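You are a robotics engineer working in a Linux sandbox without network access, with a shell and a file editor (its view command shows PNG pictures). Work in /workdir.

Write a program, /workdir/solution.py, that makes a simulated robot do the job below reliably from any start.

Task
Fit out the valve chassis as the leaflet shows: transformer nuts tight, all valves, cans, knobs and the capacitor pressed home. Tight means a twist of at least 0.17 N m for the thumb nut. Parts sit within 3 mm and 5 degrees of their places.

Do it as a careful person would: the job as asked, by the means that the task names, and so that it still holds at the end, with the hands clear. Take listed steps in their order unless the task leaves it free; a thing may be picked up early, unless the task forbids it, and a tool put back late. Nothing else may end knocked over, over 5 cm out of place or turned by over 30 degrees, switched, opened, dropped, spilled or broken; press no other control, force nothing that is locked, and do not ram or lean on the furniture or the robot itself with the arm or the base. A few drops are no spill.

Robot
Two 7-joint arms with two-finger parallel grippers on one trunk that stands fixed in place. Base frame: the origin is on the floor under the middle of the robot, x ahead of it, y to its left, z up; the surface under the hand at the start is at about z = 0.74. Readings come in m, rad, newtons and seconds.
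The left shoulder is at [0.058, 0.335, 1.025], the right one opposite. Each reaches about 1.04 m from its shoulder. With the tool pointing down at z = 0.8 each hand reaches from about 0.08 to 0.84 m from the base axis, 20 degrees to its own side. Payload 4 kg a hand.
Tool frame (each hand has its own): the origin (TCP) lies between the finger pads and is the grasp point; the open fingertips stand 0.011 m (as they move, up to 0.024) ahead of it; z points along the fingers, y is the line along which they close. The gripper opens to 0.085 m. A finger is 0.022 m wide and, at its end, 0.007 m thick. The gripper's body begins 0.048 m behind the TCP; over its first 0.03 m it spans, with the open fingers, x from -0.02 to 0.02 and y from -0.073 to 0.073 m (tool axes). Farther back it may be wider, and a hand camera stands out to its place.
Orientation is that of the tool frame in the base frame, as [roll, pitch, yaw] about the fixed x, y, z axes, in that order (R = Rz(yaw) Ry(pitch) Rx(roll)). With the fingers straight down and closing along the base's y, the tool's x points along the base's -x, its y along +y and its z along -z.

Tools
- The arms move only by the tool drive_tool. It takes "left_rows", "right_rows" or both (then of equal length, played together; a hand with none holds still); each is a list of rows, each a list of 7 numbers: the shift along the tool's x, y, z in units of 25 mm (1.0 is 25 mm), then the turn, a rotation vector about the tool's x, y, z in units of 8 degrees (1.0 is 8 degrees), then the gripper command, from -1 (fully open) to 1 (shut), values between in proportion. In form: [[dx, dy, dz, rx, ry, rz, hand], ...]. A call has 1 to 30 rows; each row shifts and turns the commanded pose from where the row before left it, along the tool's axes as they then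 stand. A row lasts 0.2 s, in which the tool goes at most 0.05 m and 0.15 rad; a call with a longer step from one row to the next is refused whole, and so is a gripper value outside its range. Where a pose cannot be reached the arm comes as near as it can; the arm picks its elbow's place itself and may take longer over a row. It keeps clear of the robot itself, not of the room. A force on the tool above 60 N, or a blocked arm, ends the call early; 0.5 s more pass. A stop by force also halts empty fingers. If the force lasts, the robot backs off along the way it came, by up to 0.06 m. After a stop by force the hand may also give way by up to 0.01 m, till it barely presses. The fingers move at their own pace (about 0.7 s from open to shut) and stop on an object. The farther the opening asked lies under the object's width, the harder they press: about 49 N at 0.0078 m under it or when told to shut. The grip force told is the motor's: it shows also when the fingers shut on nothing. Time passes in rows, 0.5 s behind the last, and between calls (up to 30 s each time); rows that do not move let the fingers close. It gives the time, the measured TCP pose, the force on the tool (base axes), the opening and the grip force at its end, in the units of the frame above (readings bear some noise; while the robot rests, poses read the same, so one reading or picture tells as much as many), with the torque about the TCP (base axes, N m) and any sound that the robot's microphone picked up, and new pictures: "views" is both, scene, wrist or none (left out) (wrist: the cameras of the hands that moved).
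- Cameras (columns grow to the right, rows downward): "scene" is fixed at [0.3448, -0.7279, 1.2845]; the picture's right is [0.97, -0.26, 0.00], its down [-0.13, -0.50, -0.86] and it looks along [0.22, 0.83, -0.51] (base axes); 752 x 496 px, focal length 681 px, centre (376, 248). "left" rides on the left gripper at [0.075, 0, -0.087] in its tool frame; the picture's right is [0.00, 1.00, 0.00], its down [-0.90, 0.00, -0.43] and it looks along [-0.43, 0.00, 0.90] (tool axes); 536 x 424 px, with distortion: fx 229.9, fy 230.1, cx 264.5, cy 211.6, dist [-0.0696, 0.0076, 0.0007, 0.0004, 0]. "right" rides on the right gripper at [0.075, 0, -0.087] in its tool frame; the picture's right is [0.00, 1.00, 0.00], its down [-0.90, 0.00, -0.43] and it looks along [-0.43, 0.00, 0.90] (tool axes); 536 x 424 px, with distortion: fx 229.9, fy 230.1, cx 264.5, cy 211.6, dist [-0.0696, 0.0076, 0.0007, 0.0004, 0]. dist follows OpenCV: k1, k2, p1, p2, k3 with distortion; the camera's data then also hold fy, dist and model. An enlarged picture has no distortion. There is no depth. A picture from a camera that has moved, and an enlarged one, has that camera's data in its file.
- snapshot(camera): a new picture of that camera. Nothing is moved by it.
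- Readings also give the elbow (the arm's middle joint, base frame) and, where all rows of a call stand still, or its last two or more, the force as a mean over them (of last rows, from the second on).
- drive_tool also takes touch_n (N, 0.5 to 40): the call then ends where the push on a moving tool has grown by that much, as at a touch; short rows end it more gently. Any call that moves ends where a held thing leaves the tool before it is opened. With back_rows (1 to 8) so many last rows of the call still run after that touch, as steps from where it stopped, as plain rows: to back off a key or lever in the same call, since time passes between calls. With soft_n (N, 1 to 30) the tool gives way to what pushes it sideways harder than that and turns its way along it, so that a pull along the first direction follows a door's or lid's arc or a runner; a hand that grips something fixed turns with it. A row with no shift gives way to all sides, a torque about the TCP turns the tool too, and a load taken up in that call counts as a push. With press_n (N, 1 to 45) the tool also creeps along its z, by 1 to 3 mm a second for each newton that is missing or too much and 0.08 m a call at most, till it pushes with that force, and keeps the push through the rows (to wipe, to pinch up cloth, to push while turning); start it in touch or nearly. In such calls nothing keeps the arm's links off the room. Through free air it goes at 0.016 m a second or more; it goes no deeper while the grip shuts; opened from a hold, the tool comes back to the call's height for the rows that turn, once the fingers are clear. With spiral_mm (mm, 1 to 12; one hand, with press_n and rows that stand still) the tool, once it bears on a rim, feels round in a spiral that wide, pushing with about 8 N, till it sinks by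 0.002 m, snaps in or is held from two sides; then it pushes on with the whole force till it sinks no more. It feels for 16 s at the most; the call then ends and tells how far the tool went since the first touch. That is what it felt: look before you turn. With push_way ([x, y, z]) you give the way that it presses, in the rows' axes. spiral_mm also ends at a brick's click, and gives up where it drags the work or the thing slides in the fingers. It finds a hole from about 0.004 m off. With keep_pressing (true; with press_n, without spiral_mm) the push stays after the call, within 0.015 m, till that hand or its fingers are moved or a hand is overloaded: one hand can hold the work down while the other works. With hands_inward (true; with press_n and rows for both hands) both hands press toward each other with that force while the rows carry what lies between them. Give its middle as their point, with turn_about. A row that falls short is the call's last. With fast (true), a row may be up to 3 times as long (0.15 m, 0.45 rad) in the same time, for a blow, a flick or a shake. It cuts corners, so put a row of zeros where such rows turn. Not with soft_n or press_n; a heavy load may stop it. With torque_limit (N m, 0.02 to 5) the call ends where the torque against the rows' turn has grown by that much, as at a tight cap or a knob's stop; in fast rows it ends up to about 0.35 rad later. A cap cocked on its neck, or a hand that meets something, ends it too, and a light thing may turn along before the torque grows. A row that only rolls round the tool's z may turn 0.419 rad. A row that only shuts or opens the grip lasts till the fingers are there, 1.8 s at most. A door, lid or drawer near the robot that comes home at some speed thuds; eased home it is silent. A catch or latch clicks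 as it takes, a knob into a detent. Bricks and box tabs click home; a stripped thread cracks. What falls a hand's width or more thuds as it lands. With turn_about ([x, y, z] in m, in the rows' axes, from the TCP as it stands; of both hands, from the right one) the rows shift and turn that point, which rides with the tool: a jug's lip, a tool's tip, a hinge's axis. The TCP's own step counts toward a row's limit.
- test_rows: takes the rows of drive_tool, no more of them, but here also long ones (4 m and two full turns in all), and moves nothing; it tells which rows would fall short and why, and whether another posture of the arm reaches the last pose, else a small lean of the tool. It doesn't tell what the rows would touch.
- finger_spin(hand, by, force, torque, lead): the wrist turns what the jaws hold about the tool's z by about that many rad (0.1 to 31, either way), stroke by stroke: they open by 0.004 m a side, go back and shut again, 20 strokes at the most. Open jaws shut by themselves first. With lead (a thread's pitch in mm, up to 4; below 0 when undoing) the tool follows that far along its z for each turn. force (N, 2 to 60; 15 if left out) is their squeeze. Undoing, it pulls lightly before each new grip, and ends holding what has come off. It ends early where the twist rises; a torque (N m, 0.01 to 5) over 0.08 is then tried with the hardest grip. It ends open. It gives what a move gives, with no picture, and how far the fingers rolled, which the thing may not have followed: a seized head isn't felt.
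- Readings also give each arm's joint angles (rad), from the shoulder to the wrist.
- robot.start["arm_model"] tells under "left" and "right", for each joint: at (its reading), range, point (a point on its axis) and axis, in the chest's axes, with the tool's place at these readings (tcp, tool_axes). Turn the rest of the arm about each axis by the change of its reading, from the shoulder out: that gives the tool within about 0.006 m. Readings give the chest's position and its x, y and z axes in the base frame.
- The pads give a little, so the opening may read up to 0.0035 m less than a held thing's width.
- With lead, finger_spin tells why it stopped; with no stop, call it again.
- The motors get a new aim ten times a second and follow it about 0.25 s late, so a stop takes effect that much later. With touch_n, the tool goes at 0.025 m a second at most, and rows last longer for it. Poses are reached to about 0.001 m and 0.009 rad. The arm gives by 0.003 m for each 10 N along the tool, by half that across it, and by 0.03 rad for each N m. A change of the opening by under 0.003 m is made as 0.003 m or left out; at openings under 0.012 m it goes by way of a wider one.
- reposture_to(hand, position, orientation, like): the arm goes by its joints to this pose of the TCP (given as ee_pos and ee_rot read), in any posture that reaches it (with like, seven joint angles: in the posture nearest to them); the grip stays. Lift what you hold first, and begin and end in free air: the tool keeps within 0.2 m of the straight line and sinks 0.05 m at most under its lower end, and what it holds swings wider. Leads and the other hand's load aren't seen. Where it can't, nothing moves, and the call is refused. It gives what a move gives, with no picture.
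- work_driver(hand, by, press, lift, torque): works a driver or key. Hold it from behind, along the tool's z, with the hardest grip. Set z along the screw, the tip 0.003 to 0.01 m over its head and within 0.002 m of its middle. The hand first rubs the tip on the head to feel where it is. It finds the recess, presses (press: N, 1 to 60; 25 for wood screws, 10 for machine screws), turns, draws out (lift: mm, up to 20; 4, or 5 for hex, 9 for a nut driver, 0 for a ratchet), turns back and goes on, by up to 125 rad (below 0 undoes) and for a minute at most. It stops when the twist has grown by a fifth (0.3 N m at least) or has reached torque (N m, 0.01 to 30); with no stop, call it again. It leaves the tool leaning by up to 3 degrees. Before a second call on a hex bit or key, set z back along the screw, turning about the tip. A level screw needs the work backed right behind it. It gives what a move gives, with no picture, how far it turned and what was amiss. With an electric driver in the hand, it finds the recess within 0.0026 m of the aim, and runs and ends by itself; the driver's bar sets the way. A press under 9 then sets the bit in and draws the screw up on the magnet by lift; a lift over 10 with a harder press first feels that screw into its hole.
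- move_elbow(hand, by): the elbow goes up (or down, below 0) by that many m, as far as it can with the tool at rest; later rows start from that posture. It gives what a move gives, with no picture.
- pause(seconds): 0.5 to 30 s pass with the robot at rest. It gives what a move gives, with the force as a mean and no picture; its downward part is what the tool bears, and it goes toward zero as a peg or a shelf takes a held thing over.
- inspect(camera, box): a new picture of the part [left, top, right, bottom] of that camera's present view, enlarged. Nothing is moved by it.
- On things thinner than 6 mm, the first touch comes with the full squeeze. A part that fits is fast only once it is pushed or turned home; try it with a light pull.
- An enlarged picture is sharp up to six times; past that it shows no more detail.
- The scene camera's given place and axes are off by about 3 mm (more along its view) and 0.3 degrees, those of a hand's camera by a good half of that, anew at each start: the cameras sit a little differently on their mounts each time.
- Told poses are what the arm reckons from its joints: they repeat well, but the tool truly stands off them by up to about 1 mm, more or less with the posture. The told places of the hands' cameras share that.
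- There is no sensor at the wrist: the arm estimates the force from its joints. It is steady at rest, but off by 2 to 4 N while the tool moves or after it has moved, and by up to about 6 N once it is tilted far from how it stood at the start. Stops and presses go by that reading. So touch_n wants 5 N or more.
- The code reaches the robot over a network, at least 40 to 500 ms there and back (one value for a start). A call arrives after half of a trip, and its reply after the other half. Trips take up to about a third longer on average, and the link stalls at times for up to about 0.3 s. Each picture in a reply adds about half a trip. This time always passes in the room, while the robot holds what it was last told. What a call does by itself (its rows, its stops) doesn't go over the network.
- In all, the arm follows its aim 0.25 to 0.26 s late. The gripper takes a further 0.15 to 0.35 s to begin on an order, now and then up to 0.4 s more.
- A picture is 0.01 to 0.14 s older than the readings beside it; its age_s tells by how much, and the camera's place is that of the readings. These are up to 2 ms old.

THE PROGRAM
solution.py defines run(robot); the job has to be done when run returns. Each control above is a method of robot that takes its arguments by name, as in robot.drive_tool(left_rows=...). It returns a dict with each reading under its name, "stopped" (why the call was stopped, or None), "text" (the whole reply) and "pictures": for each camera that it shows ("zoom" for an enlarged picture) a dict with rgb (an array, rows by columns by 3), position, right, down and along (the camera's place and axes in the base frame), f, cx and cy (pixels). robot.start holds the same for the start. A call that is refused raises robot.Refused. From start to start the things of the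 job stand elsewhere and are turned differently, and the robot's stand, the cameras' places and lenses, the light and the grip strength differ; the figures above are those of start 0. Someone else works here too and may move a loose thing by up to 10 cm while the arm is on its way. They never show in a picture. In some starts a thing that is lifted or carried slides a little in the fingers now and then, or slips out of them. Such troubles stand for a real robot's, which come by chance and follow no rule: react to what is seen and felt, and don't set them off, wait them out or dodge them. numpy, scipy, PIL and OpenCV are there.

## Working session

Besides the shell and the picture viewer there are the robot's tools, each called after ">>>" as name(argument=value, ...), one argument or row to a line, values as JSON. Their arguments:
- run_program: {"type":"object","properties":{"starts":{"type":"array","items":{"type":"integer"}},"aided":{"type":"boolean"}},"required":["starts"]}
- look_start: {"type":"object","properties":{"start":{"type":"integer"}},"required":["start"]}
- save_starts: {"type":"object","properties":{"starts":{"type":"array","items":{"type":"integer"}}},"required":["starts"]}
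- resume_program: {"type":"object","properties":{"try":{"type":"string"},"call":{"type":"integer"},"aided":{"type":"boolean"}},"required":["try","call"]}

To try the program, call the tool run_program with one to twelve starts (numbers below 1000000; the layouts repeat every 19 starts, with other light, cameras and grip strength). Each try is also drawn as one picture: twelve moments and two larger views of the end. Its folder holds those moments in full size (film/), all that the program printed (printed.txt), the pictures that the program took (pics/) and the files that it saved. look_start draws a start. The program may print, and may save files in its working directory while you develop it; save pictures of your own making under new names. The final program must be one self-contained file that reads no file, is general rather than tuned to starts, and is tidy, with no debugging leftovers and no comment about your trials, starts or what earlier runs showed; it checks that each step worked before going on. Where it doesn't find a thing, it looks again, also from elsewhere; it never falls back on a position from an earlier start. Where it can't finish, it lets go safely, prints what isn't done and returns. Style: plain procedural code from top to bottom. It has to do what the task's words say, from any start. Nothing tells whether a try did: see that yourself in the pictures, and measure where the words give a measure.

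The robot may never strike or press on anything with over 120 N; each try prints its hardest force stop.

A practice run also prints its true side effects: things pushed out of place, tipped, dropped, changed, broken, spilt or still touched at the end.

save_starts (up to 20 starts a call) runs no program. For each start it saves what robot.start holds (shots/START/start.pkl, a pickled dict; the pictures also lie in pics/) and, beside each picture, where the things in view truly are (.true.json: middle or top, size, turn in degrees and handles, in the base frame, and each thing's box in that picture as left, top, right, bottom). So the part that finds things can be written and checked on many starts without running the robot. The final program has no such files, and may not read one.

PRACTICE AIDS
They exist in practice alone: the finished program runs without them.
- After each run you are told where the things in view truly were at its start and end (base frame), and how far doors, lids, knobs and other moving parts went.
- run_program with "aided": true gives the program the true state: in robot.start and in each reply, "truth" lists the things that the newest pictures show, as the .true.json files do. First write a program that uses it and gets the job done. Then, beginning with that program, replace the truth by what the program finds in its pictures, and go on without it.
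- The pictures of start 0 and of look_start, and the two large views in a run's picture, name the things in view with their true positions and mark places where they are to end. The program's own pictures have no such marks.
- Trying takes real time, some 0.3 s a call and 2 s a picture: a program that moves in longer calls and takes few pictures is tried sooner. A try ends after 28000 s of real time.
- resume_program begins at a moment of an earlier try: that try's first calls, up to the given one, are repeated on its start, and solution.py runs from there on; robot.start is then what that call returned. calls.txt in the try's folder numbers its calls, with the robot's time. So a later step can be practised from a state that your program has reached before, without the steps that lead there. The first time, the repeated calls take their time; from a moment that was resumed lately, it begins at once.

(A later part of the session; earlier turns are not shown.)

```bash
cd /workdir && cat src/90_run.py && cat src/70_act.py
```

```text
# ---------------------------------------------------------------- the job

def choose_pick(job, kind, place):
    """The easiest part of this kind, or else a neighbour that has to go first; and the place that it is meant for."""
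    parts = [part for part in job.loose if part.kind == kind]
    if not parts:
        raise Trouble(f"no loose {kind} is to be seen")
    in_the_way = [part for part in parts if on_chassis(job, part)]
    centres = np.array([part.centre for part in parts])
    neighbours = [other for other in job.loose if other.kind != kind and clearance(centres, solids_of(other)) < 0.06]
    for choice, goal in ((in_the_way, place), (parts, place), (neighbours, None)):
        hopeful = [part for part in choice
                   if sum(np.linalg.norm(pose[0] - part.centre) < 0.05 for pose in job.failed_grasps) < 3]
        plans = [plan for plan in (plan_pick(job, part, goal) for part in hopeful) if plan.cost < np.inf]
        if plans:
            return min(plans, key=lambda plan: plan.cost), goal
    job.failed_grasps = []
    nudge(job, parts[0])
    raise Trouble(f"the {kind} had to be drawn into the open")


def fit_part(job, kind, place):
    """Fetch a part of this kind, by way of a handier spot if need be, and fit it at its place."""
    for _ in range(5):
        plan = pick(job, *choose_pick(job, kind, place))
        if not lift(job, plan.hand, plan.part):
            return finish_in_place(job, plan.hand, plan.part, kind, place)
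        if plan.aside:
            put_aside(job, plan.hand, pickers_for(job, kind, place))
            if capsized(plan.part):
                raise Trouble(f"the {plan.part.kind} had to be tipped over")
            continue
        if plan.receiving:
            hand_over(job, plan.hand, plan.receiving)
        return install(job, OTHER[plan.hand] if plan.receiving else plan.hand, place)
    raise Trouble(f"no grasp brings the {kind} to its place")


def free_hands(job):
    """Put down whatever the hands still hold."""
    for hand in HANDS:
        if job.hold[hand]:
            put_aside(job, hand, HANDS)


def run(robot):
    """Take the leaflet's steps one by one. After any setback, look the whole bench over and try again."""
    job = SimpleNamespace(robot=robot, now=robot.start, chassis=None, furniture=[], loose=[], fitted=[], wall=0.67,
                          ghosts=[], failed_grasps=[], unreached=[], sweeps=0, calibrated=False, give=np.zeros(3),
                          turned=0.0, mount={hand: np.zeros(6) for hand in HANDS}, hold=dict.fromkeys(HANDS),
                          opening=dict.fromkeys(HANDS, FULL_OPEN))
    job.aim = {hand: pose_of(job, hand) for hand in HANDS}
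    unsure, setbacks = True, 0
    while len(job.fitted) < len(STEPS) and setbacks < 12:
        try:
            if unsure:
                free_hands(job)
                survey(job)
            fit_part(job, *STEPS[len(job.fitted)])
            unsure, setbacks = False, 0
        except (Trouble, robot.Refused) as trouble:
            print(f"Setback: {trouble}.")
            unsure, setbacks = True, setbacks + 1
    for kind, _ in STEPS[len(job.fitted):]:
        print(f"Not done: {kind}.")
    try:
        free_hands(job)
        travel(job, {hand: parked(job, hand) for hand in HANDS})
    except (Trouble, robot.Refused) as trouble:
        print(f"The hands are not clear: {trouble}.")


# ---------------------------------------------------------------- handling parts

def heard(job, sound):
    return sound in job.now.get("heard", "")


def close_on(job, hand, width):
    """Shut the jaws. Tells whether they hold something of this width; if not, they open again and back off."""
    if -0.0033 < set_grip(job, hand, 0.0) - width < 0.06 * width:
        return True
    let_go(job, hand, max(width + 0.01 - job.now[hand + "_width"], 0.006))
    glide(job, hand, backed_off(job.aim[hand], 0.05))
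    return False


def feel_toward(job, hand, goal):
    """Go gently to a pose; if something is in the way, back out."""
    start = job.aim[hand]
    if glide(job, hand, goal, touch_n=10) and apart(job.aim[hand], goal)[0] > 0.004:
        glide(job, hand, start)
        raise Trouble("something is in the way of the fingers")


def take_hold(job, hand, part, rest):
    """Note how a part sits in the jaws, and how it would rest if it were put down."""
    job.hold[hand] = hold_of(part, pose_of(job, hand))
    job.hold[hand].rest = rest


def lift(job, hand, part):
    """Raise the part in the jaws, gently. Tells whether it came up, and goes back if it proves to be fast."""
    start, most = job.aim[hand], 20 if part.kind == "transformer" else 9
    if glide(job, hand, within_reach(hand, shifted(start, 0.025 * UP), part.kind), touch_n=most):
        glide(job, hand, start)
        return False
    job.failed_grasps.pop()
    return True


def pick(job, plan, place):
    """Look at the part from above its grasp, choose the grasp again by what is seen, and take the part."""
    part = plan.part
    ends_unknown = place and is_lying(part) and not SHAPES[part.kind].dome
    for _ in range(5):
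        job.opening[plan.hand] = plan.way.opening
        if ends_unknown:
            look_at_end(job, plan.hand, part)
        else:
            send(job, plan.hand, plan.hover)
            look_closely(job, plan.hand, part)
        ends_unknown, earlier, plan = False, plan, plan_pick(job, part, place)
        if plan.cost == np.inf:
            job.failed_grasps.append(earlier.way.pose)
            raise Trouble(f"there is no room for the fingers round the {part.kind}")
        if alike(job.aim[plan.hand], plan.hover, 0.025, 0.3):
            break
    else:
        raise Trouble(f"the {part.kind} looks different each time")
    hand, pose = plan.hand, plan.way.pose
    job.opening[hand] = plan.way.opening
    job.failed_grasps.append(pose)
    glide(job, hand, backed_off(pose, 0.035))
    feel_toward(job, hand, pose)
    if not close_on(job, hand, plan.way.width):
        job.ghosts.append(part)
        raise Trouble(f"the jaws did not close on a {part.kind}")
    job.loose = [other for other in job.loose if other is not part]
    take_hold(job, hand, part, tipped(plan.hold) if capsized(part) else carried(plan.hold, pose).axes)
    return plan


def nudge(job, part):
    """Draw a hemmed-in part toward the open, with the shut fingertips lightly on top of it."""
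    hand, pose, shift = plan_nudge(job, part)
    job.opening[hand] = 0.0
    send(job, hand, shifted(pose, 0.06 * UP))
    if glide(job, hand, shifted(pose, -0.008 * UP), touch_n=6) and height_above(job, hand, pose) < 0.008:
        touching = shifted(job.aim[hand], -0.003 * UP)
        drive(job, {hand: [touching] + line_to(touching, shifted(touching, shift), 0.004)}, soft_n=12)
    withdraw(job, hand, 0.05)


def put_aside(job, hand, pickers):
    """Set the held part down on the bench."""
    hold, pose = job.hold[hand], plan_aside(job, hand, pickers)
    send(job, hand, shifted(pose, 0.03 * UP))
    glide(job, hand, shifted(pose, -0.012 * UP), touch_n=7)
    let_go(job, hand, 0.014)
    job.loose.append(carried(hold, pose))
    withdraw(job, hand, 0.05)


def hand_over(job, giver, receiving):
    """The other hand takes the part over its top. Both pairs of jaws centre it, one across the other."""
    taker, model = OTHER[giver], SHAPES[receiving.kind]
    giving, taking, waiting = plan_handover(job, giver, receiving)
    job.opening[taker] = 2 * model.radius + 0.028
    travel(job, {giver: giving, taker: waiting})
    feel_toward(job, taker, taking)
    if not close_on(job, taker, 2 * model.radius):
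        raise Trouble(f"the other hand did not get hold of the {receiving.kind}")
    take_hold(job, taker, carried(job.hold[giver], pose_of(job, giver)), np.eye(3))
    let_go(job, giver, 0.02)
    glide(job, giver, backed_off(giving, 0.06))


# ---------------------------------------------------------------- fitting parts

def approach(job, hand, place):
    """Carry the held part over its place and measure the chassis from there. Gives the pose that brings it home.

    If too little of the chassis shows there, the other hand looks for it."""
    hold = job.hold[hand]
    rise = hover_rise(job, hold.kind, place) * UP
    for looked_round in (False, True):
        angle = best_placing(job, hand, hold, place)[1]
        if angle is None:
            raise Trouble(f"the place of the {hold.kind} is out of reach")
        planned = carrying(hold, spot_on(job.chassis, *place), job.chassis.axes @ yawed(angle))
        send(job, hand, within_reach(hand, shifted(planned, rise)))
        view = look(job, hand, spot_on(job.chassis, *place[:2], PLATE), zoom=1.15)
        part = carried(hold, pose_of(job, hand))
        if hold.kind in CANS and not top_shows(view, part):
            swap_ends(hold)
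            hold.rest = hold.rest @ HALF_TURN
            raise Trouble(f"the {hold.kind} is held the wrong way up")
        if fit_chassis(job, [view], 0.008, [part]) >= 2 or looked_round:
            break
        find_chassis_again(job, OTHER[hand])
    home = carrying(hold, spot_on(job.chassis, *place), job.chassis.axes @ yawed(angle))
    glide(job, hand, within_reach(hand, shifted(home, rise)))
    return home


def height_above(job, hand, home):
    return job.now[hand + "_ee_pos"][2] - home[0][2]


def lower(job, hand, home, entry, force):
    """Go down till the part, which may first touch `entry` above its home, bears on something."""
    glide(job, hand, within_reach(hand, shifted(home, (entry + 0.012) * UP)))
    glide(job, hand, shifted(home, -0.012 * UP), touch_n=force)


def push(job, hand, way, force, rows, **options):
    """Press with this force. Unless the call ends in a stop, the arm's aim is left beyond the tool by its give."""
    start = job.aim[hand]
    stopped = drive(job, {hand: [start] * rows}, press_n=force, push_way=(way @ start[1]).tolist(), **options)
    job.give = way * (0.0 if stopped else max(job.now[hand + "_force"][2], 0) / ARM_STIFFNESS)


def press(job, hand, force, rows=5, slant=PRESS_SLANT):
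    """Press down, slanting toward the shoulder against the arm's outward give. Tells whether something snapped in.

    It eases off at the end, so that the arm won't spring forward when the jaws open."""
    way = unit(slant * unit((SHOULDER[hand] - job.aim[hand][0]) * [1, 1, 0]) - UP)
    push(job, hand, way, force, rows)
    snapped = heard(job, "snap")
    push(job, hand, way, 8, 3)
    return snapped or heard(job, "snap")


def withdraw(job, hand, rise):
    """Go straight up from where the tool stands."""
    start = pose_of(job, hand)
    job.aim[hand], job.give = shifted(job.aim[hand], job.give), np.zeros(3)
    drive(job, {hand: [start] + line_to(start, within_reach(hand, shifted(start, rise * UP)), 0.025)})
    job.aim[hand] = pose_of(job, hand)


def drop_over_stud(job, hand, home, entry, seated, force):
    """Lower a part over its stud, and feel round for the stud if the part stops more than `seated` above its home.

    A part that has slid down in the jaws stays higher, but once on the stud it no longer wanders with the spiral."""
    lower(job, hand, home, entry, force)
    if height_above(job, hand, home) > seated:
        touching = pose_of(job, hand)
        push(job, hand, -UP, 10, 3, spiral_mm=3)
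        wandered = not job.now["stopped"] and apart(touching, pose_of(job, hand))[0] > 0.0016
        if height_above(job, hand, home) > seated + (0.002 if wandered else 0.006):
            raise Trouble(f"the {job.hold[hand].kind} does not go over its stud")


def seat_transformer(job, hand, home):
    drop_over_stud(job, hand, home, 0.046, 0.012, 12)
    let_go(job, hand, 0.01)


def set_nut_on(job, hand, home):
    """Set the nut on its stud and run it down."""
    drop_over_stud(job, hand, home, 0.011, 0.0072, 6)
    nut = carried(job.hold[hand], pose_of(job, hand))
    let_go(job, hand, 0.008)
    withdraw(job, hand, 0.003)
    job.turned = 0.0
    tighten(job, hand, nut.centre, home[1])


def tighten(job, hand, centre, axes):
    """Take a nut on its stud by its upper part, and turn it till it has run down the thread and is tight."""
    height = TABLE + 0.0906 + tip_ahead(0.025)
    feel_toward(job, hand, (np.array([*centre[:2], height]), axes))
    for _ in range(6):
        job.now = job.robot.finger_spin(hand=hand, by=20, force=15, torque=0.25, lead=0.8)
        job.aim[hand], job.opening[hand] = pose_of(job, hand), job.now[hand + "_width"]
        job.turned += job.now["fingers rolled"]
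        stop = job.now["stopped"] or ""
        if "nothing" in stop or job.opening[hand] < 0.028:
            break
        if "twist" in stop and job.turned > 15:
            return
        if "twist" in stop:
            job.now = job.robot.finger_spin(hand=hand, by=-3, force=30)
            job.aim[hand] = pose_of(job, hand)
        elif job.aim[hand][0][2] < height - 0.0045:
            glide(job, hand, shifted(job.aim[hand], (height - 0.004 - job.aim[hand][0][2]) * UP))
    let_go(job, hand, 0.034 - job.now[hand + "_width"])
    raise Trouble("the nut did not run down its stud")


def press_harder(job, hand, home):
    """Press a part that stands in its socket for longer and, if need be, with more force than the jaws can hold.

    A valve then slides up in them till the palm bears on its dome; a flat top is pressed with the fingertips."""
    part = carried(job.hold[hand], home)
    model = SHAPES[part.kind]
    if press(job, hand, GRIP_SHARE * job.now[hand + "_grip_force"], rows=10):
        return let_go(job, hand, 0.008)
    if not model.dome:
        on_top = part.centre + model.length / 2 * UP - home[1] @ lowest_tip(home[1]), home[1]
        let_go(job, hand, 0.008)
        withdraw(job, hand, 0.02 - height_above(job, hand, on_top))
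        set_grip(job, hand, 0.0)
        lower(job, hand, on_top, 0.002, 6)
        if height_above(job, hand, on_top) < -0.008:
            raise Trouble(f"the {part.kind} did not stay in its socket")
    slant = PRESS_SLANT / 2 if model.dome else PRESS_SLANT
    if not heard(job, "snap") and not press(job, hand, 45, rows=15, slant=slant):
        raise Trouble(f"the {part.kind} does not snap in")
    if model.dome:
        let_go(job, hand, 0.008)


def press_home(job, hand, home):
    """Press the held part in. If it doesn't snap in, try all round, and press harder where it is in its socket."""
    hold, heights = job.hold[hand], []
    entry = {"screening can": 0.054, "knob": 0.011}.get(hold.kind, 0.0065)
    offsets = [np.zeros(3)] + [0.0022 * heading(angle) for angle in np.radians([0, 180, 60, 240, 120, 300])]
    offsets += [far * offset for far in (2, 3) for offset in offsets[1:3]]
    for offset in offsets * 2:
        goal = shifted(home, home[1] @ offset * [1, 1, 0])
        lower(job, hand, goal, entry, 6)
        if hold.kind == "screening can" and 0.009 < height_above(job, hand, home) < 0.03:
            push(job, hand, -UP, 12, 5)
        touched, force = height_above(job, hand, home), GRIP_SHARE * job.now[hand + "_grip_force"]
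        if touched < 0.03 and (heard(job, "snap") or press(job, hand, force)):
            return let_go(job, hand, 0.008)
        heights.append(height_above(job, hand, home))
        sank = heights[-1] < max(0.001, min(max(touched, *heights[-3:]) - 0.0023, 0.011))
        lowest = len(heights) >= len(offsets) and heights[-1] < min(min(heights) + 0.0006, max(heights) - 0.001)
        if touched < 0.03 and (sank or lowest or hold.kind == "screening can"):
            return press_harder(job, hand, goal)
        if len(heights) == len(offsets) and (np.ptp(heights) < 0.001 or min(heights) > 0.03):
            break
        withdraw(job, hand, 0.01)
    raise Trouble(f"the {hold.kind} does not find its socket")


def finish_in_place(job, hand, part, kind, place):
    """A part that is fast at its place is pressed as far home as it goes; a nut has caught its thread."""
    try:
        if part.kind != kind or np.linalg.norm(part.centre - spot_on(job.chassis, *place)) > 0.012:
            raise Trouble(f"the {part.kind} does not come up")
        if kind == "nut":
            let_go(job, hand, 0.008)
            tighten(job, hand, part.centre, tool_axes(job.aim[hand][1][:, 0], -UP))
        else:
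            with suppress(Trouble):
                press_harder(job, hand, job.aim[hand])
    finally:
        if job.hold[hand]:
            let_go(job, hand, 0.008)
        withdraw(job, hand, 0.06)
    job.fitted.append((kind, place))


def install(job, hand, place):
    """Bring the held part to its place and make it fast there."""
    kind = job.hold[hand].kind
    home = approach(job, hand, place)
    try:
        {"transformer": seat_transformer, "nut": set_nut_on}.get(kind, press_home)(job, hand, home)
    finally:
        withdraw(job, hand, max(hover_rise(job, kind, place) - height_above(job, hand, home), 0.01))
    if heard(job, "pop"):
        raise Trouble(f"the {kind} came out again")
    job.fitted.append((kind, place))
```

>>> run_program(
  starts=[400,401,402,403,404,405,406,407,408,409,410,411],
)

```text
start 400: the program ran to its end; ended at 1213 s after 424 calls; force stops 0; side effects: none; picture: runs/043_start400/film.png
truly, at the start (base frame, m): valve chassis middle [0.495, 0.169, 0.785], turned 6.0 degrees; mains transformer middle [0.744, 0.549, 0.758], turned 105.0 degrees; small valve middle [0.618, -0.305, 0.749], turned 53.0 degrees; small valve middle [0.781, -0.007, 0.749], turned -94.0 degrees; small valve middle [0.785, -0.235, 0.749], turned 27.0 degrees; tall valve middle [0.535, -0.308, 0.751], turned -122.0 degrees; tall valve middle [0.704, -0.236, 0.751], turned -101.0 degrees; tall valve middle [0.487, -0.031, 0.751], turned -112.0 degrees; large valve middle [0.4, -0.117, 0.755], turned -84.0 degrees; copper coil can middle [0.478, 0.433, 0.753], turned 34.0 degrees; copper coil can middle [0.724, 0.232, 0.753], turned -10.0 degrees; smoothing capacitor middle [0.689, 0.425, 0.755], turned -84.0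 degrees; screening can middle [0.723, -0.341, 0.753], turned -126.0 degrees; screening can middle [0.492, -0.131, 0.753], turned 143.0 degrees; screening can middle [0.724, -0.157, 0.753], turned -143.0 degrees; control knob middle [0.5, 0.346, 0.749], turned -28.0 degrees
truly, at the end (base frame, m): valve chassis middle [0.494, 0.169, 0.785], turned 6.0 degrees; mains transformer middle [0.384, 0.184, 0.804], turned -174.0 degrees; small valve middle [0.455, 0.163, 0.813], turned -121.0 degrees; small valve middle [0.614, 0.18, 0.813], turned -94.0 degrees; tall valve middle [0.608, 0.234, 0.824], turned -77.0 degrees; tall valve middle [0.509, 0.223, 0.824], turned -76.0 degrees; tall valve middle [0.558, 0.228, 0.824], turned -78.0 degrees; large valve middle [0.451, 0.217, 0.832], turned 163.0 degrees; copper coil can middle [0.574, 0.176, 0.816], turned 125.0 degrees; copper coil can middle [0.494, 0.167, 0.816], turned 126.0 degrees; smoothing capacitor middle [0.393, 0.104, 0.82], turned 142.0 degrees; screening can middle [0.534, 0.171, 0.816], turned -144.0 degrees; screening can middle [0.455, 0.163, 0.816], turned 141.0 degrees; screening can middle [0.614, 0.18, 0.816], turned -129.0 degrees; control knob middle [0.6, 0.123, 0.799], turned -51.0 degrees; control knob middle [0.52, 0.114, 0.799], turned -145.0 degrees

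start 401: the program ran to its end; ended at 1143 s after 427 calls; force stops 0; side effects: none; picture: runs/043_start401/film.png
truly, at the start (base frame, m): valve chassis middle [0.59, 0.1, 0.785], turned -90.0 degrees; mains transformer middle [0.681, 0.383, 0.758], turned -94.0 degrees; small valve middle [0.414, -0.037, 0.749], turned 122.0 degrees; small valve middle [0.717, 0.057, 0.749], turned 85.0 degrees; small valve middle [0.721, -0.113, 0.749], turned 119.0 degrees; tall valve middle [0.719, -0.041, 0.751], turned 75.0 degrees; tall valve middle [0.64, -0.393, 0.751], turned -79.0 degrees; tall valve middle [0.746, -0.206, 0.751], turned 93.0 degrees; large valve middle [0.404, 0.023, 0.755], turned 138.0 degrees; copper coil can middle [0.656, 0.458, 0.753], turned -173.0 degrees; copper coil can middle [0.458, 0.171, 0.753], turned 87.0 degrees; smoothing capacitor middle [0.734, 0.177, 0.755], turned 32.0 degrees; screening can middle [0.4, -0.341, 0.753], turned -150.0 degrees; screening can middle [0.825, -0.268, 0.753], turned 0.0 degrees; screening can middle [0.81, -0.137, 0.753], turned -41.0 degrees; control knob middle [0.547, 0.592, 0.749], turned -58.0 degrees
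truly, at the end (base frame, m): valve chassis middle [0.59, 0.1, 0.785], turned -90.0 degrees; mains transformer middle [0.617, 0.207, 0.804], turned -90.0 degrees; small valve middle [0.588, 0.14, 0.813], turned -84.0 degrees; small valve middle [0.588, -0.02, 0.813], turned 129.0 degrees; tall valve middle [0.642, -0.02, 0.824], turned -100.0 degrees; tall valve middle [0.642, 0.08, 0.824], turned -113.0 degrees; tall valve middle [0.642, 0.03, 0.824], turned -112.0 degrees; large valve middle [0.641, 0.138, 0.832], turned -82.0 degrees; copper coil can middle [0.588, 0.02, 0.816], turned 150.0 degrees; copper coil can middle [0.588, 0.1, 0.816], turned -166.0 degrees; smoothing capacitor middle [0.536, 0.208, 0.82], turned 135.0 degrees; screening can middle [0.588, 0.06, 0.816], turned -131.0 degrees; screening can middle [0.588, 0.14, 0.816], turned -106.0 degrees; screening can middle [0.588, -0.02, 0.816], turned -118.0 degrees; control knob middle [0.533, 0.08, 0.799], turned -98.0 degrees; control knob middle [0.533, 0.0, 0.799], turned -52.0 degrees

start 402: the program ran to its end; ended at 1407 s after 552 calls; force stops 0; side effects: none; picture: runs/043_start402/film.png
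truly, at the start (base frame, m): valve chassis middle [0.647, -0.003, 0.785], turned -106.0 degrees; mains transformer middle [0.694, 0.471, 0.758], turned 85.0 degrees; small valve middle [0.789, -0.361, 0.749], turned 99.0 degrees; small valve middle [0.482, 0.009, 0.749], turned -173.0 degrees; small valve middle [0.72, -0.434, 0.749], turned 142.0 degrees; tall valve middle [0.506, -0.183, 0.751], turned -16.0 degrees; tall valve middle [0.75, -0.474, 0.751], turned -149.0 degrees; tall valve middle [0.75, -0.326, 0.751], turned -118.0 degrees; large valve middle [0.814, -0.461, 0.755], turned -124.0 degrees; copper coil can middle [0.715, 0.395, 0.753], turned 64.0 degrees; copper coil can middle [0.392, 0.246, 0.753], turned 61.0 degrees; smoothing capacitor middle [0.609, 0.183, 0.756], turned -66.0 degrees; screening can middle [0.447, -0.332, 0.753], turned -64.0 degrees; screening can middle [0.75, -0.225, 0.753], turned 78.0 degrees; screening can middle [0.527, -0.504, 0.753], turned -41.0 degrees; control knob middle [0.478, 0.264, 0.749], turned 0.0 degrees
truly, at the end (base frame, m): valve chassis middle [0.647, -0.003, 0.785], turned -105.0 degrees; mains transformer middle [0.7, 0.094, 0.804], turned 75.0 degrees; small valve middle [0.612, -0.118, 0.813], turned 127.0 degrees; small valve middle [0.634, -0.041, 0.813], turned 143.0 degrees; small valve middle [0.656, 0.036, 0.813], turned -143.0 degrees; tall valve middle [0.691, -0.036, 0.824], turned 155.0 degrees; tall valve middle [0.665, -0.132, 0.824], turned -129.0 degrees; tall valve middle [0.678, -0.084, 0.824], turned -143.0 degrees; large valve middle [0.706, 0.019, 0.832], turned 142.0 degrees; copper coil can middle [0.623, -0.079, 0.816], turned 126.0 degrees; copper coil can middle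 [0.645, -0.002, 0.816], turned -169.0 degrees; smoothing capacitor middle [0.624, 0.116, 0.82], turned 37.0 degrees; screening can middle [0.634, -0.041, 0.816], turned -120.0 degrees; screening can middle [0.613, -0.118, 0.816], turned -135.0 degrees; screening can middle [0.655, 0.036, 0.816], turned -121.0 degrees; control knob middle [0.586, -0.007, 0.799], turned -140.0 degrees
Setback: the other hand did not get hold of the large valve.
Setback: something is in the way of the fingers.
Setback: the jaws did not close on a knob.

start 403: the program ran to its end; ended at 1208 s after 425 calls; force stops 0; side effects: none; picture: runs/043_start403/film.png
truly, at the start (base frame, m): valve chassis middle [0.432, 0.127, 0.785], turned -144.0 degrees; mains transformer middle [0.748, 0.517, 0.758], turned -109.0 degrees; small valve middle [0.727, 0.031, 0.749], turned 84.0 degrees; small valve middle [0.506, -0.24, 0.749], turned 171.0 degrees; small valve middle [0.756, -0.163, 0.749], turned 78.0 degrees; tall valve middle [0.68, -0.164, 0.751], turned -163.0 degrees; tall valve middle [0.699, -0.292, 0.751], turned 64.0 degrees; tall valve middle [0.765, -0.248, 0.751], turned 64.0 degrees; large valve middle [0.457, -0.141, 0.755], turned -2.0 degrees; copper coil can middle [0.733, 0.267, 0.753], turned 149.0 degrees; copper coil can middle [0.724, 0.358, 0.753], turned -118.0 degrees; smoothing capacitor middle [0.72, 0.149, 0.755], turned 12.0 degrees; screening can middle [0.669, -0.405, 0.753], turned 119.0 degrees; screening can middle [0.65, -0.007, 0.753], turned -135.0 degrees; screening can middle [0.753, -0.037, 0.753], turned 78.0 degrees; control knob middle [0.636, 0.538, 0.749], turned -100.0 degrees
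truly, at the end (base frame, m): valve chassis middle [0.432, 0.127, 0.785], turned -144.0 degrees; mains transformer middle [0.534, 0.17, 0.804], turned 36.0 degrees; small valve middle [0.334, 0.057, 0.813], turned -166.0 degrees; small valve middle [0.463, 0.152, 0.813], turned -163.0 degrees; tall valve middle [0.366, 0.014, 0.824], turned -77.0 degrees; tall valve middle [0.447, 0.073, 0.824], turned -78.0 degrees; tall valve middle [0.406, 0.043, 0.824], turned -64.0 degrees; large valve middle [0.493, 0.106, 0.832], turned 165.0 degrees; copper coil can middle [0.366, 0.081, 0.816], turned 99.0 degrees; copper coil can middle [0.431, 0.128, 0.816], turned 162.0 degrees; smoothing capacitor middle [0.487, 0.233, 0.82], turned 140.0 degrees; screening can middle [0.399, 0.105, 0.816], turned -129.0 degrees; screening can middle [0.463, 0.152, 0.816], turned -113.0 degrees; screening can middle [0.334, 0.057, 0.816], turned 158.0 degrees; control knob middle [0.318, 0.114, 0.799], turned -102.0 degrees; control knob middle [0.382, 0.161, 0.799], turned 45.0 degrees

start 404: the program ran to its end; ended at 1737 s after 596 calls; force stops 0; side effects: none; picture: runs/043_start404/film.png
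truly, at the start (base frame, m): valve chassis middle [0.499, 0.186, 0.785], turned 80.0 degrees; mains transformer middle [0.722, 0.63, 0.758], turned -38.0 degrees; small valve middle [0.57, -0.307, 0.749], turned 157.0 degrees; small valve middle [0.67, 0.072, 0.749], turned 130.0 degrees; small valve middle [0.652, 0.012, 0.749], turned 66.0 degrees; tall valve middle [0.492, -0.013, 0.751], turned -88.0 degrees; tall valve middle [0.726, 0.161, 0.751], turned 36.0 degrees; tall valve middle [0.831, -0.216, 0.751], turned 46.0 degrees; large valve middle [0.83, -0.292, 0.755], turned -40.0 degrees; copper coil can middle [0.645, 0.129, 0.753], turned 31.0 degrees; copper coil can middle [0.68, 0.461, 0.753], turned -177.0 degrees; smoothing capacitor middle [0.665, 0.539, 0.755], turned -23.0 degrees; screening can middle [0.353, -0.038, 0.753], turned -18.0 degrees; screening can middle [0.655, -0.369, 0.753], turned 81.0 degrees; screening can middle [0.767, -0.038, 0.753], turned 63.0 degrees; control knob middle [0.651, 0.222, 0.749], turned -141.0 degrees
truly, at the end (base frame, m): valve chassis middle [0.499, 0.186, 0.785], turned 79.0 degrees; mains transformer middle [0.454, 0.084, 0.804], turned -100.0 degrees; small valve middle [0.493, 0.146, 0.813], turned 132.0 degrees; small valve middle [0.508, 0.225, 0.813], turned -78.0 degrees; tall valve middle [0.451, 0.215, 0.824], turned -123.0 degrees; tall valve middle [0.47, 0.313, 0.824], turned 177.0 degrees; tall valve middle [0.46, 0.264, 0.824], turned -79.0 degrees; large valve middle [0.441, 0.158, 0.832], turned -164.0 degrees; copper coil can middle [0.501, 0.186, 0.816], turned 154.0 degrees; copper coil can middle [0.515, 0.264, 0.816], turned 139.0 degrees; smoothing capacitor middle [0.532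, 0.07, 0.82], turned 125.0 degrees; screening can middle [0.508, 0.225, 0.816], turned -101.0 degrees; screening can middle [0.493, 0.146, 0.816], turned -115.0 degrees; screening can middle [0.523, 0.304, 0.816], turned -104.0 degrees; control knob middle [0.558, 0.195, 0.799], turned -141.0 degrees; control knob middle [0.573, 0.274, 0.799], turned 72.0 degrees
Setback: the transformer slipped out of the fingers.
Setback: there is no room for the fingers round the transformer.
Setback: the transformer slipped out of the fingers.
Setback: the transformer had to be tipped over.
Setback: the transformer slipped out of the fingers.

start 405: the program ran to its end; ended at 1356 s after 481 calls; force stops 0; side effects: none; picture: runs/043_start405/film.png
truly, at the start (base frame, m): valve chassis middle [0.519, 0.024, 0.785], turned -3.0 degrees; mains transformer middle [0.846, 0.338, 0.758], turned 90.0 degrees; small valve middle [0.659, -0.169, 0.749], turned 101.0 degrees; small valve middle [0.477, -0.116, 0.749], turned -175.0 degrees; small valve middle [0.495, -0.217, 0.749], turned -42.0 degrees; tall valve middle [0.593, -0.461, 0.751], turned 32.0 degrees; tall valve middle [0.699, -0.427, 0.751], turned -139.0 degrees; tall valve middle [0.495, -0.27, 0.751], turned 145.0 degrees; large valve middle [0.769, -0.176, 0.755], turned 27.0 degrees; copper coil can middle [0.514, 0.315, 0.753], turned 88.0 degrees; copper coil can middle [0.485, 0.185, 0.753], turned 57.0 degrees; smoothing capacitor middle [0.371, 0.236, 0.755], turned -135.0 degrees; screening can middle [0.831, -0.334, 0.753], turned -48.0 degrees; screening can middle [0.717, -0.306, 0.753], turned 161.0 degrees; screening can middle [0.738, -0.08, 0.753], turned 157.0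 degrees; control knob middle [0.769, 0.009, 0.749], turned -29.0 degrees
truly, at the end (base frame, m): valve chassis middle [0.519, 0.024, 0.785], turned -3.0 degrees; mains transformer middle [0.413, 0.056, 0.804], turned 177.0 degrees; small valve middle [0.478, 0.024, 0.813], turned -130.0 degrees; small valve middle [0.558, 0.02, 0.813], turned 170.0 degrees; small valve middle [0.638, 0.015, 0.813], turned -116.0 degrees; tall valve middle [0.541, 0.075, 0.824], turned -101.0 degrees; tall valve middle [0.591, 0.072, 0.824], turned -100.0 degrees; tall valve middle [0.641, 0.069, 0.824], turned -75.0 degrees; large valve middle [0.483, 0.078, 0.832], turned -90.0 degrees; copper coil can middle [0.598, 0.017, 0.816], turned 49.0 degrees; copper coil can middle [0.518, 0.022, 0.816], turned 117.0 degrees; smoothing capacitor middle [0.408, -0.024, 0.82], turned -128.0 degrees; screening can middle [0.638, 0.015, 0.816], turned -135.0 degrees; screening can middle [0.478, 0.024, 0.816], turned -153.0 degrees; screening can middle [0.558, 0.02, 0.816], turned -153.0 degrees; control knob middle [0.615, -0.039, 0.799], turned -92.0 degrees
Setback: the jaws did not close on a nut.
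Setback: the coil can looks different each time.

start 406: the program ran to its end; ended at 1303 s after 472 calls; force stops 0; side effects: none; picture: runs/043_start406/film.png
truly, at the start (base frame, m): valve chassis middle [0.514, 0.19, 0.785], turned -3.0 degrees; mains transformer middle [0.745, 0.612, 0.758], turned -2.0 degrees; small valve middle [0.555, 0.061, 0.749], turned 50.0 degrees; small valve middle [0.486, -0.133, 0.749], turned 118.0 degrees; small valve middle [0.699, -0.213, 0.749], turned -18.0 degrees; tall valve middle [0.739, -0.041, 0.751], turned 79.0 degrees; tall valve middle [0.551, -0.32, 0.751], turned -23.0 degrees; tall valve middle [0.501, -0.066, 0.751], turned 60.0 degrees; large valve middle [0.853, -0.223, 0.755], turned -138.0 degrees; copper coil can middle [0.483, 0.349, 0.753], turned -15.0 degrees; copper coil can middle [0.707, 0.238, 0.753], turned -106.0 degrees; smoothing capacitor middle [0.673, 0.524, 0.755], turned -35.0 degrees; screening can middle [0.616, 0.039, 0.753], turned 71.0 degrees; screening can middle [0.825, -0.126, 0.753], turned 41.0 degrees; screening can middle [0.618, -0.346, 0.753], turned -49.0 degrees; control knob middle [0.737, 0.35, 0.749], turned -79.0 degrees
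truly, at the end (base frame, m): valve chassis middle [0.514, 0.19, 0.785], turned -3.0 degrees; mains transformer middle [0.407, 0.222, 0.804], turned -3.0 degrees; small valve middle [0.474, 0.19, 0.813], turned -130.0 degrees; small valve middle [0.554, 0.186, 0.813], turned -86.0 degrees; small valve middle [0.633, 0.182, 0.813], turned -116.0 degrees; tall valve middle [0.636, 0.237, 0.824], turned -58.0 degrees; tall valve middle [0.536, 0.241, 0.824], turned -85.0 degrees; tall valve middle [0.586, 0.239, 0.824], turned -70.0 degrees; large valve middle [0.478, 0.244, 0.832], turned -96.0 degrees; copper coil can middle [0.514, 0.188, 0.816], turned 117.0 degrees; copper coil can middle [0.593, 0.184, 0.816], turned -93.0 degrees; smoothing capacitor middle [0.403, 0.141, 0.82], turned 147.0 degrees; screening can middle [0.554, 0.186, 0.816], turned -153.0 degrees; screening can middle [0.633, 0.182, 0.816], turned -138.0 degrees; screening can middle [0.474, 0.19, 0.816], turned -152.0 degrees; control knob middle [0.611, 0.128, 0.799], turned -71.0 degrees
Setback: the screening can slipped out of the fingers.

start 407: the program ran to its end; ended at 1294 s after 437 calls; force stops 0; side effects: none; picture: runs/043_start407/film.png
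truly, at the start (base frame, m): valve chassis middle [0.59, 0.0, 0.785], turned -90.0 degrees; mains transformer middle [0.708, 0.21, 0.758], turned -154.0 degrees; small valve middle [0.725, -0.153, 0.749], turned -34.0 degrees; small valve middle [0.751, -0.298, 0.749], turned -12.0 degrees; small valve middle [0.711, -0.328, 0.749], turned -38.0 degrees; tall valve middle [0.747, -0.429, 0.751], turned 155.0 degrees; tall valve middle [0.762, -0.04, 0.751], turned 8.0 degrees; tall valve middle [0.8, -0.269, 0.751], turned 161.0 degrees; large valve middle [0.373, -0.309, 0.755], turned -26.0 degrees; copper coil can middle [0.521, 0.204, 0.753], turned -29.0 degrees; copper coil can middle [0.517, 0.45, 0.753], turned 175.0 degrees; smoothing capacitor middle [0.716, 0.32, 0.755], turned -10.0 degrees; screening can middle [0.737, 0.051, 0.753], turned 93.0 degrees; screening can middle [0.747, -0.1, 0.753], turned -77.0 degrees; screening can middle [0.751, -0.353, 0.753], turned 10.0 degrees; control knob middle [0.752, 0.381, 0.749], turned -47.0 degrees
truly, at the end (base frame, m): valve chassis middle [0.59, 0.0, 0.785], turned -90.0 degrees; mains transformer middle [0.615, 0.108, 0.804], turned -90.0 degrees; small valve middle [0.587, 0.04, 0.813], turned -99.0 degrees; small valve middle [0.588, -0.039, 0.813], turned -98.0 degrees; small valve middle [0.588, -0.12, 0.813], turned 127.0 degrees; tall valve middle [0.642, -0.019, 0.824], turned -112.0 degrees; tall valve middle [0.642, -0.07, 0.824], turned 113.0 degrees; tall valve middle [0.642, -0.119, 0.824], turned -138.0 degrees; large valve middle [0.641, 0.039, 0.832], turned -111.0 degrees; copper coil can middle [0.588, -0.08, 0.816], turned 116.0 degrees; copper coil can middle [0.588, 0.0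, 0.816], turned -150.0 degrees; smoothing capacitor middle [0.535, 0.108, 0.82], turned 135.0 degrees; screening can middle [0.588, -0.12, 0.816], turned 105.0 degrees; screening can middle [0.588, -0.04, 0.816], turned -109.0 degrees; screening can middle [0.588, 0.04, 0.816], turned -121.0 degrees; control knob middle [0.533, -0.1, 0.799], turned -32.0 degrees

start 408: the program ran to its end; ended at 1161 s after 415 calls; force stops 0; side effects: none; picture: runs/043_start408/film.png
truly, at the start (base frame, m): valve chassis middle [0.558, 0.105, 0.785], turned -99.0 degrees; mains transformer middle [0.759, 0.478, 0.758], turned -23.0 degrees; small valve middle [0.719, -0.045, 0.749], turned 99.0 degrees; small valve middle [0.77, -0.335, 0.749], turned 61.0 degrees; small valve middle [0.499, -0.239, 0.749], turned -87.0 degrees; tall valve middle [0.838, -0.3, 0.751], turned 7.0 degrees; tall valve middle [0.733, 0.067, 0.751], turned -18.0 degrees; tall valve middle [0.753, -0.142, 0.751], turned -79.0 degrees; large valve middle [0.494, -0.295, 0.755], turned 88.0 degrees; copper coil can middle [0.728, 0.231, 0.753], turned 75.0 degrees; copper coil can middle [0.491, 0.442, 0.753], turned 16.0 degrees; smoothing capacitor middle [0.668, 0.369, 0.755], turned -65.0 degrees; screening can middle [0.689, -0.105, 0.753], turned 64.0 degrees; screening can middle [0.786, -0.198, 0.753], turned 167.0 degrees; screening can middle [0.785, -0.275, 0.753], turned -10.0 degrees; control knob middle [0.585, 0.558, 0.749], turned 104.0 degrees
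truly, at the end (base frame, m): valve chassis middle [0.558, 0.105, 0.785], turned -99.0 degrees; mains transformer middle [0.6, 0.207, 0.804], turned 81.0 degrees; small valve middle [0.55, 0.066, 0.813], turned -79.0 degrees; small valve middle [0.562, 0.145, 0.813], turned -91.0 degrees; tall valve middle [0.591, -0.021, 0.824], turned -110.0 degrees; tall valve middle [0.599, 0.028, 0.824], turned 162.0 degrees; tall valve middle [0.606, 0.077, 0.824], turned -121.0 degrees; large valve middle [0.615, 0.135, 0.832], turned -136.0 degrees; copper coil can middle [0.556, 0.105, 0.816], turned -160.0 degrees; copper coil can middle [0.544, 0.026, 0.816], turned 140.0 degrees; smoothing capacitor middle [0.521, 0.219, 0.82], turned 143.0 degrees; screening can middle [0.538, -0.013, 0.816], turned -128.0 degrees; screening can middle [0.562, 0.145, 0.816], turned -113.0 degrees; screening can middle [0.55, 0.066, 0.816], turned -107.0 degrees; control knob middle [0.499, 0.094, 0.799], turned 69.0 degrees; control knob middle [0.486, 0.015, 0.799], turned -84.0 degrees

start 409: the program ran to its end; ended at 1216 s after 475 calls; force stops 0; side effects: none; picture: runs/043_start409/film.png
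truly, at the start (base frame, m): valve chassis middle [0.467, 0.119, 0.785], turned 49.0 degrees; mains transformer middle [0.67, 0.511, 0.758], turned 90.0 degrees; small valve middle [0.706, -0.346, 0.749], turned 91.0 degrees; small valve middle [0.709, -0.003, 0.749], turned 63.0 degrees; small valve middle [0.758, -0.303, 0.749], turned 65.0 degrees; tall valve middle [0.748, -0.185, 0.751], turned -133.0 degrees; tall valve middle [0.487, -0.267, 0.751], turned -146.0 degrees; tall valve middle [0.633, -0.373, 0.751], turned -163.0 degrees; large valve middle [0.842, -0.218, 0.755], turned 134.0 degrees; copper coil can middle [0.862, 0.419, 0.753], turned -27.0 degrees; copper coil can middle [0.689, 0.306, 0.753], turned 123.0 degrees; smoothing capacitor middle [0.478, 0.542, 0.755], turned 42.0 degrees; screening can middle [0.731, 0.153, 0.753], turned -75.0 degrees; screening can middle [0.471, -0.102, 0.753], turned 93.0 degrees; screening can middle [0.704, -0.249, 0.769], turned -97.0 degrees; control knob middle [0.716, 0.413, 0.749], turned -75.0 degrees
truly, at the end (base frame, m): valve chassis middle [0.466, 0.119, 0.785], turned 49.0 degrees; mains transformer middle [0.376, 0.055, 0.804], turned 49.0 degrees; small valve middle [0.442, 0.088, 0.813], turned -93.0 degrees; small valve middle [0.546, 0.209, 0.813], turned -66.0 degrees; small valve middle [0.494, 0.149, 0.813], turned -94.0 degrees; tall valve middle [0.473, 0.207, 0.824], turned -64.0 degrees; tall valve middle [0.506, 0.244, 0.824], turned -63.0 degrees; tall valve middle [0.44, 0.169, 0.824], turned -64.0 degrees; large valve middle [0.402, 0.125, 0.832], turned -93.0 degrees; copper coil can middle [0.52, 0.179, 0.816], turned 143.0 degrees; copper coil can middle [0.468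, 0.118, 0.816], turned 168.0 degrees; smoothing capacitor middle [0.437, 0.002, 0.82], turned 140.0 degrees; screening can middle [0.546, 0.209, 0.816], turned 168.0 degrees; screening can middle [0.494, 0.148, 0.816], turned -116.0 degrees; screening can middle [0.442, 0.088, 0.816], turned -104.0 degrees; control knob middle [0.523, 0.097, 0.799], turned -90.0 degrees
Setback: the jaws did not close on a nut.

start 410: the program ran to its end; ended at 1220 s after 455 calls; force stops 0; side effects: none; picture: runs/043_start410/film.png
truly, at the start (base frame, m): valve chassis middle [0.528, 0.115, 0.785], turned -65.0 degrees; mains transformer middle [0.756, 0.463, 0.758], turned 178.0 degrees; small valve middle [0.688, -0.177, 0.749], turned 79.0 degrees; small valve middle [0.753, -0.198, 0.749], turned -91.0 degrees; small valve middle [0.482, -0.288, 0.749], turned 132.0 degrees; tall valve middle [0.744, -0.28, 0.751], turned 74.0 degrees; tall valve middle [0.738, -0.114, 0.751], turned 176.0 degrees; tall valve middle [0.729, -0.327, 0.751], turned 133.0 degrees; large valve middle [0.506, -0.384, 0.755], turned 120.0 degrees; copper coil can middle [0.795, 0.365, 0.753], turned -121.0 degrees; copper coil can middle [0.674, 0.521, 0.753], turned 72.0 degrees; smoothing capacitor middle [0.516, 0.571, 0.755], turned 88.0 degrees; screening can middle [0.828, -0.164, 0.753], turned -132.0 degrees; screening can middle [0.73, 0.029, 0.753], turned 168.0 degrees; screening can middle [0.741, -0.38, 0.753], turned 135.0 degrees; control knob middle [0.715, 0.143, 0.749], turned -50.0 degrees
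truly, at the end (base frame, m): valve chassis middle [0.528, 0.115, 0.785], turned -65.0 degrees; mains transformer middle [0.506, 0.224, 0.804], turned -65.0 degrees; small valve middle [0.509, 0.15, 0.813], turned -72.0 degrees; small valve middle [0.544, 0.078, 0.813], turned -72.0 degrees; small valve middle [0.578, 0.005, 0.813], turned -87.0 degrees; tall valve middle [0.584, 0.119, 0.824], turned -132.0 degrees; tall valve middle [0.627, 0.029, 0.824], turned -113.0 degrees; tall valve middle [0.605, 0.074, 0.824], turned -87.0 degrees; large valve middle [0.559, 0.171, 0.832], turned -86.0 degrees; copper coil can middle [0.561, 0.042, 0.816], turned -173.0 degrees; copper coil can middle [0.526, 0.114, 0.816], turned -113.0 degrees; smoothing capacitor middle [0.433, 0.189, 0.82], turned 154.0 degrees; screening can middle [0.544, 0.078, 0.816], turned -94.0 degrees; screening can middle [0.578, 0.005, 0.816], turned 130.0 degrees; screening can middle [0.509, 0.15, 0.816], turned -94.0 degrees; control knob middle [0.52, 0.0, 0.799], turned -45.0 degrees
Setback: the other hand did not get hold of the coil can.

start 411: the program ran to its end; ended at 1432 s after 497 calls; force stops 0; side effects: none; picture: runs/043_start411/film.png
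truly, at the start (base frame, m): valve chassis middle [0.572, 0.131, 0.785], turned -177.0 degrees; mains transformer middle [0.788, 0.356, 0.758], turned 110.0 degrees; small valve middle [0.736, -0.289, 0.749], turned 76.0 degrees; small valve middle [0.554, -0.338, 0.749], turned 111.0 degrees; small valve middle [0.639, -0.394, 0.749], turned 68.0 degrees; tall valve middle [0.748, -0.158, 0.751], turned 88.0 degrees; tall valve middle [0.524, -0.056, 0.751], turned -135.0 degrees; tall valve middle [0.757, -0.231, 0.751], turned -101.0 degrees; large valve middle [0.735, -0.071, 0.755], turned 133.0 degrees; copper coil can middle [0.852, 0.515, 0.753], turned 22.0 degrees; copper coil can middle [0.883, 0.42, 0.753], turned 122.0 degrees; smoothing capacitor middle [0.469, 0.473, 0.755], turned -167.0 degrees; screening can middle [0.492, -0.156, 0.753], turned 68.0 degrees; screening can middle [0.797, -0.412, 0.753], turned 60.0 degrees; screening can middle [0.84, -0.277, 0.753], turned -81.0 degrees; control knob middle [0.696, 0.461, 0.749], turned 106.0 degrees
truly, at the end (base frame, m): valve chassis middle [0.572, 0.131, 0.785], turned -177.0 degrees; mains transformer middle [0.682, 0.11, 0.804], turned 3.0 degrees; small valve middle [0.612, 0.135, 0.813], turned -124.0 degrees; small valve middle [0.532, 0.131, 0.813], turned -95.0 degrees; small valve middle [0.452, 0.127, 0.813], turned -100.0 degrees; tall valve middle [0.455, 0.073, 0.824], turned -82.0 degrees; tall valve middle [0.555, 0.078, 0.824], turned -94.0 degrees; tall valve middle [0.505, 0.076, 0.824], turned -94.0 degrees; large valve middle [0.612, 0.082, 0.832], turned -106.0 degrees; copper coil can middle [0.572, 0.133, 0.816], turned 157.0 degrees; copper coil can middle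 [0.492, 0.129, 0.816], turned 55.0 degrees; smoothing capacitor middle [0.675, 0.19, 0.821], turned 124.0 degrees; screening can middle [0.612, 0.135, 0.816], turned -147.0 degrees; screening can middle [0.532, 0.131, 0.816], turned -154.0 degrees; screening can middle [0.452, 0.127, 0.816], turned -119.0 degrees; control knob middle [0.549, 0.187, 0.799], turned 60.0 degrees
Setback: the tall valve looks different each time.
Setback: the tall valve looks different each time.
```

```bash
cd /workdir && cat tmp/nutpics.py; ls runs/043_start404 runs/043_start404/film; grep -i "spin" runs/043_start40[0-4]/calls.txt | head -40
```

```text
import sys,glob,json,re
import numpy as np,cv2
# nutpics.py RUN  x,y per start from argv pairs -> crops of the transformer in the best late picture
run=sys.argv[1]; T=json.loads(sys.argv[2]); L=[]
for s,(x,y) in T.items():
    d=f'/workdir/runs/{run}_start{s}'
    fs=sorted(glob.glob(d+'/pics/*_zoom.json'),key=lambda f:int(f.split('/')[-1].split('_')[0]))
    best=None
    for f in fs[-24:]:
        c=json.load(open(f));R=np.array([c['right'],c['down'],c['along']]);p=R@(np.array([x,y,.825])-c['position'])
        if p[2]<.05: continue
        u,v=p[:2]/p[2]*c['f']+[c['cx'],c['cy']];h=.05*c['f']/p[2]
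        if h<u<536-h and h<v<300-h*.5 and (best is None or h>best[0]): best=h,u,v,f
    h,u,v,f=best;im=cv2.imread(f[:-4]+'png');k=150/h
    im=cv2.warpAffine(im,np.float32([[k,0,150-k*u],[0,k,150-k*v]]),(300,300),flags=cv2.INTER_CUBIC);cv2.putText(im,s+' '+f.split('/')[-1][:3],(3,14),0,.5,(0,255,255),1);L.append(im)
while len(L)%4: L.append(0*L[0])
cv2.imwrite('/workdir/tmp/m.png',np.vstack([np.hstack(L[i:i+4]) for i in range(0,len(L),4)]))
runs/043_start404:
calls.txt
film
film.png
pics
printed.txt
solution.py

runs/043_start404/film:
00_0s.png
01_35s.png
02_67s.png
03_128s.png
04_216s.png
05_292s.png
06_447s.png
07_616s.png
08_997s.png
09_1367s.png
10_1515s.png
11_1737s.png
runs/043_start400/calls.txt:66 202.2 s finger_spin
runs/043_start400/calls.txt:67 262.7 s finger_spin
runs/043_start400/calls.txt:68 315.5 s finger_spin
runs/043_start400/calls.txt:95 424.9 s finger_spin
runs/043_start400/calls.txt:96 485.1 s finger_spin
runs/043_start400/calls.txt:97 537.5 s finger_spin
runs/043_start401/calls.txt:64 175.6 s finger_spin
runs/043_start401/calls.txt:65 248.7 s finger_spin
runs/043_start401/calls.txt:66 288.9 s finger_spin
runs/043_start401/calls.txt:83 376.2 s finger_spin
runs/043_start401/calls.txt:84 448.1 s finger_spin
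runs/043_start401/calls.txt:85 488.5 s finger_spin
runs/043_start402/calls.txt:64 176.9 s finger_spin
runs/043_start402/calls.txt:65 236.9 s finger_spin
runs/043_start402/calls.txt:66 290.7 s finger_spin
runs/043_start402/calls.txt:82 376.7 s finger_spin
runs/043_start402/calls.txt:83 437.9 s finger_spin
runs/043_start402/calls.txt:84 504.5 s finger_spin
runs/043_start403/calls.txt:64 195.7 s finger_spin
runs/043_start403/calls.txt:65 268.1 s finger_spin
runs/043_start403/calls.txt:66 309.4 s finger_spin
runs/043_start403/calls.txt:83 398.8 s finger_spin
runs/043_start403/calls.txt:84 470.9 s finger_spin
runs/043_start403/calls.txt:85 512.1 s finger_spin
runs/043_start404/calls.txt:237 616.2 s finger_spin
runs/043_start404/calls.txt:238 676.6 s finger_spin
runs/043_start404/calls.txt:240 732.4 s finger_spin
runs/043_start404/calls.txt:257 824.3 s finger_spin
runs/043_start404/calls.txt:258 896.9 s finger_spin
runs/043_start404/calls.txt:259 935.8 s finger_spin
```

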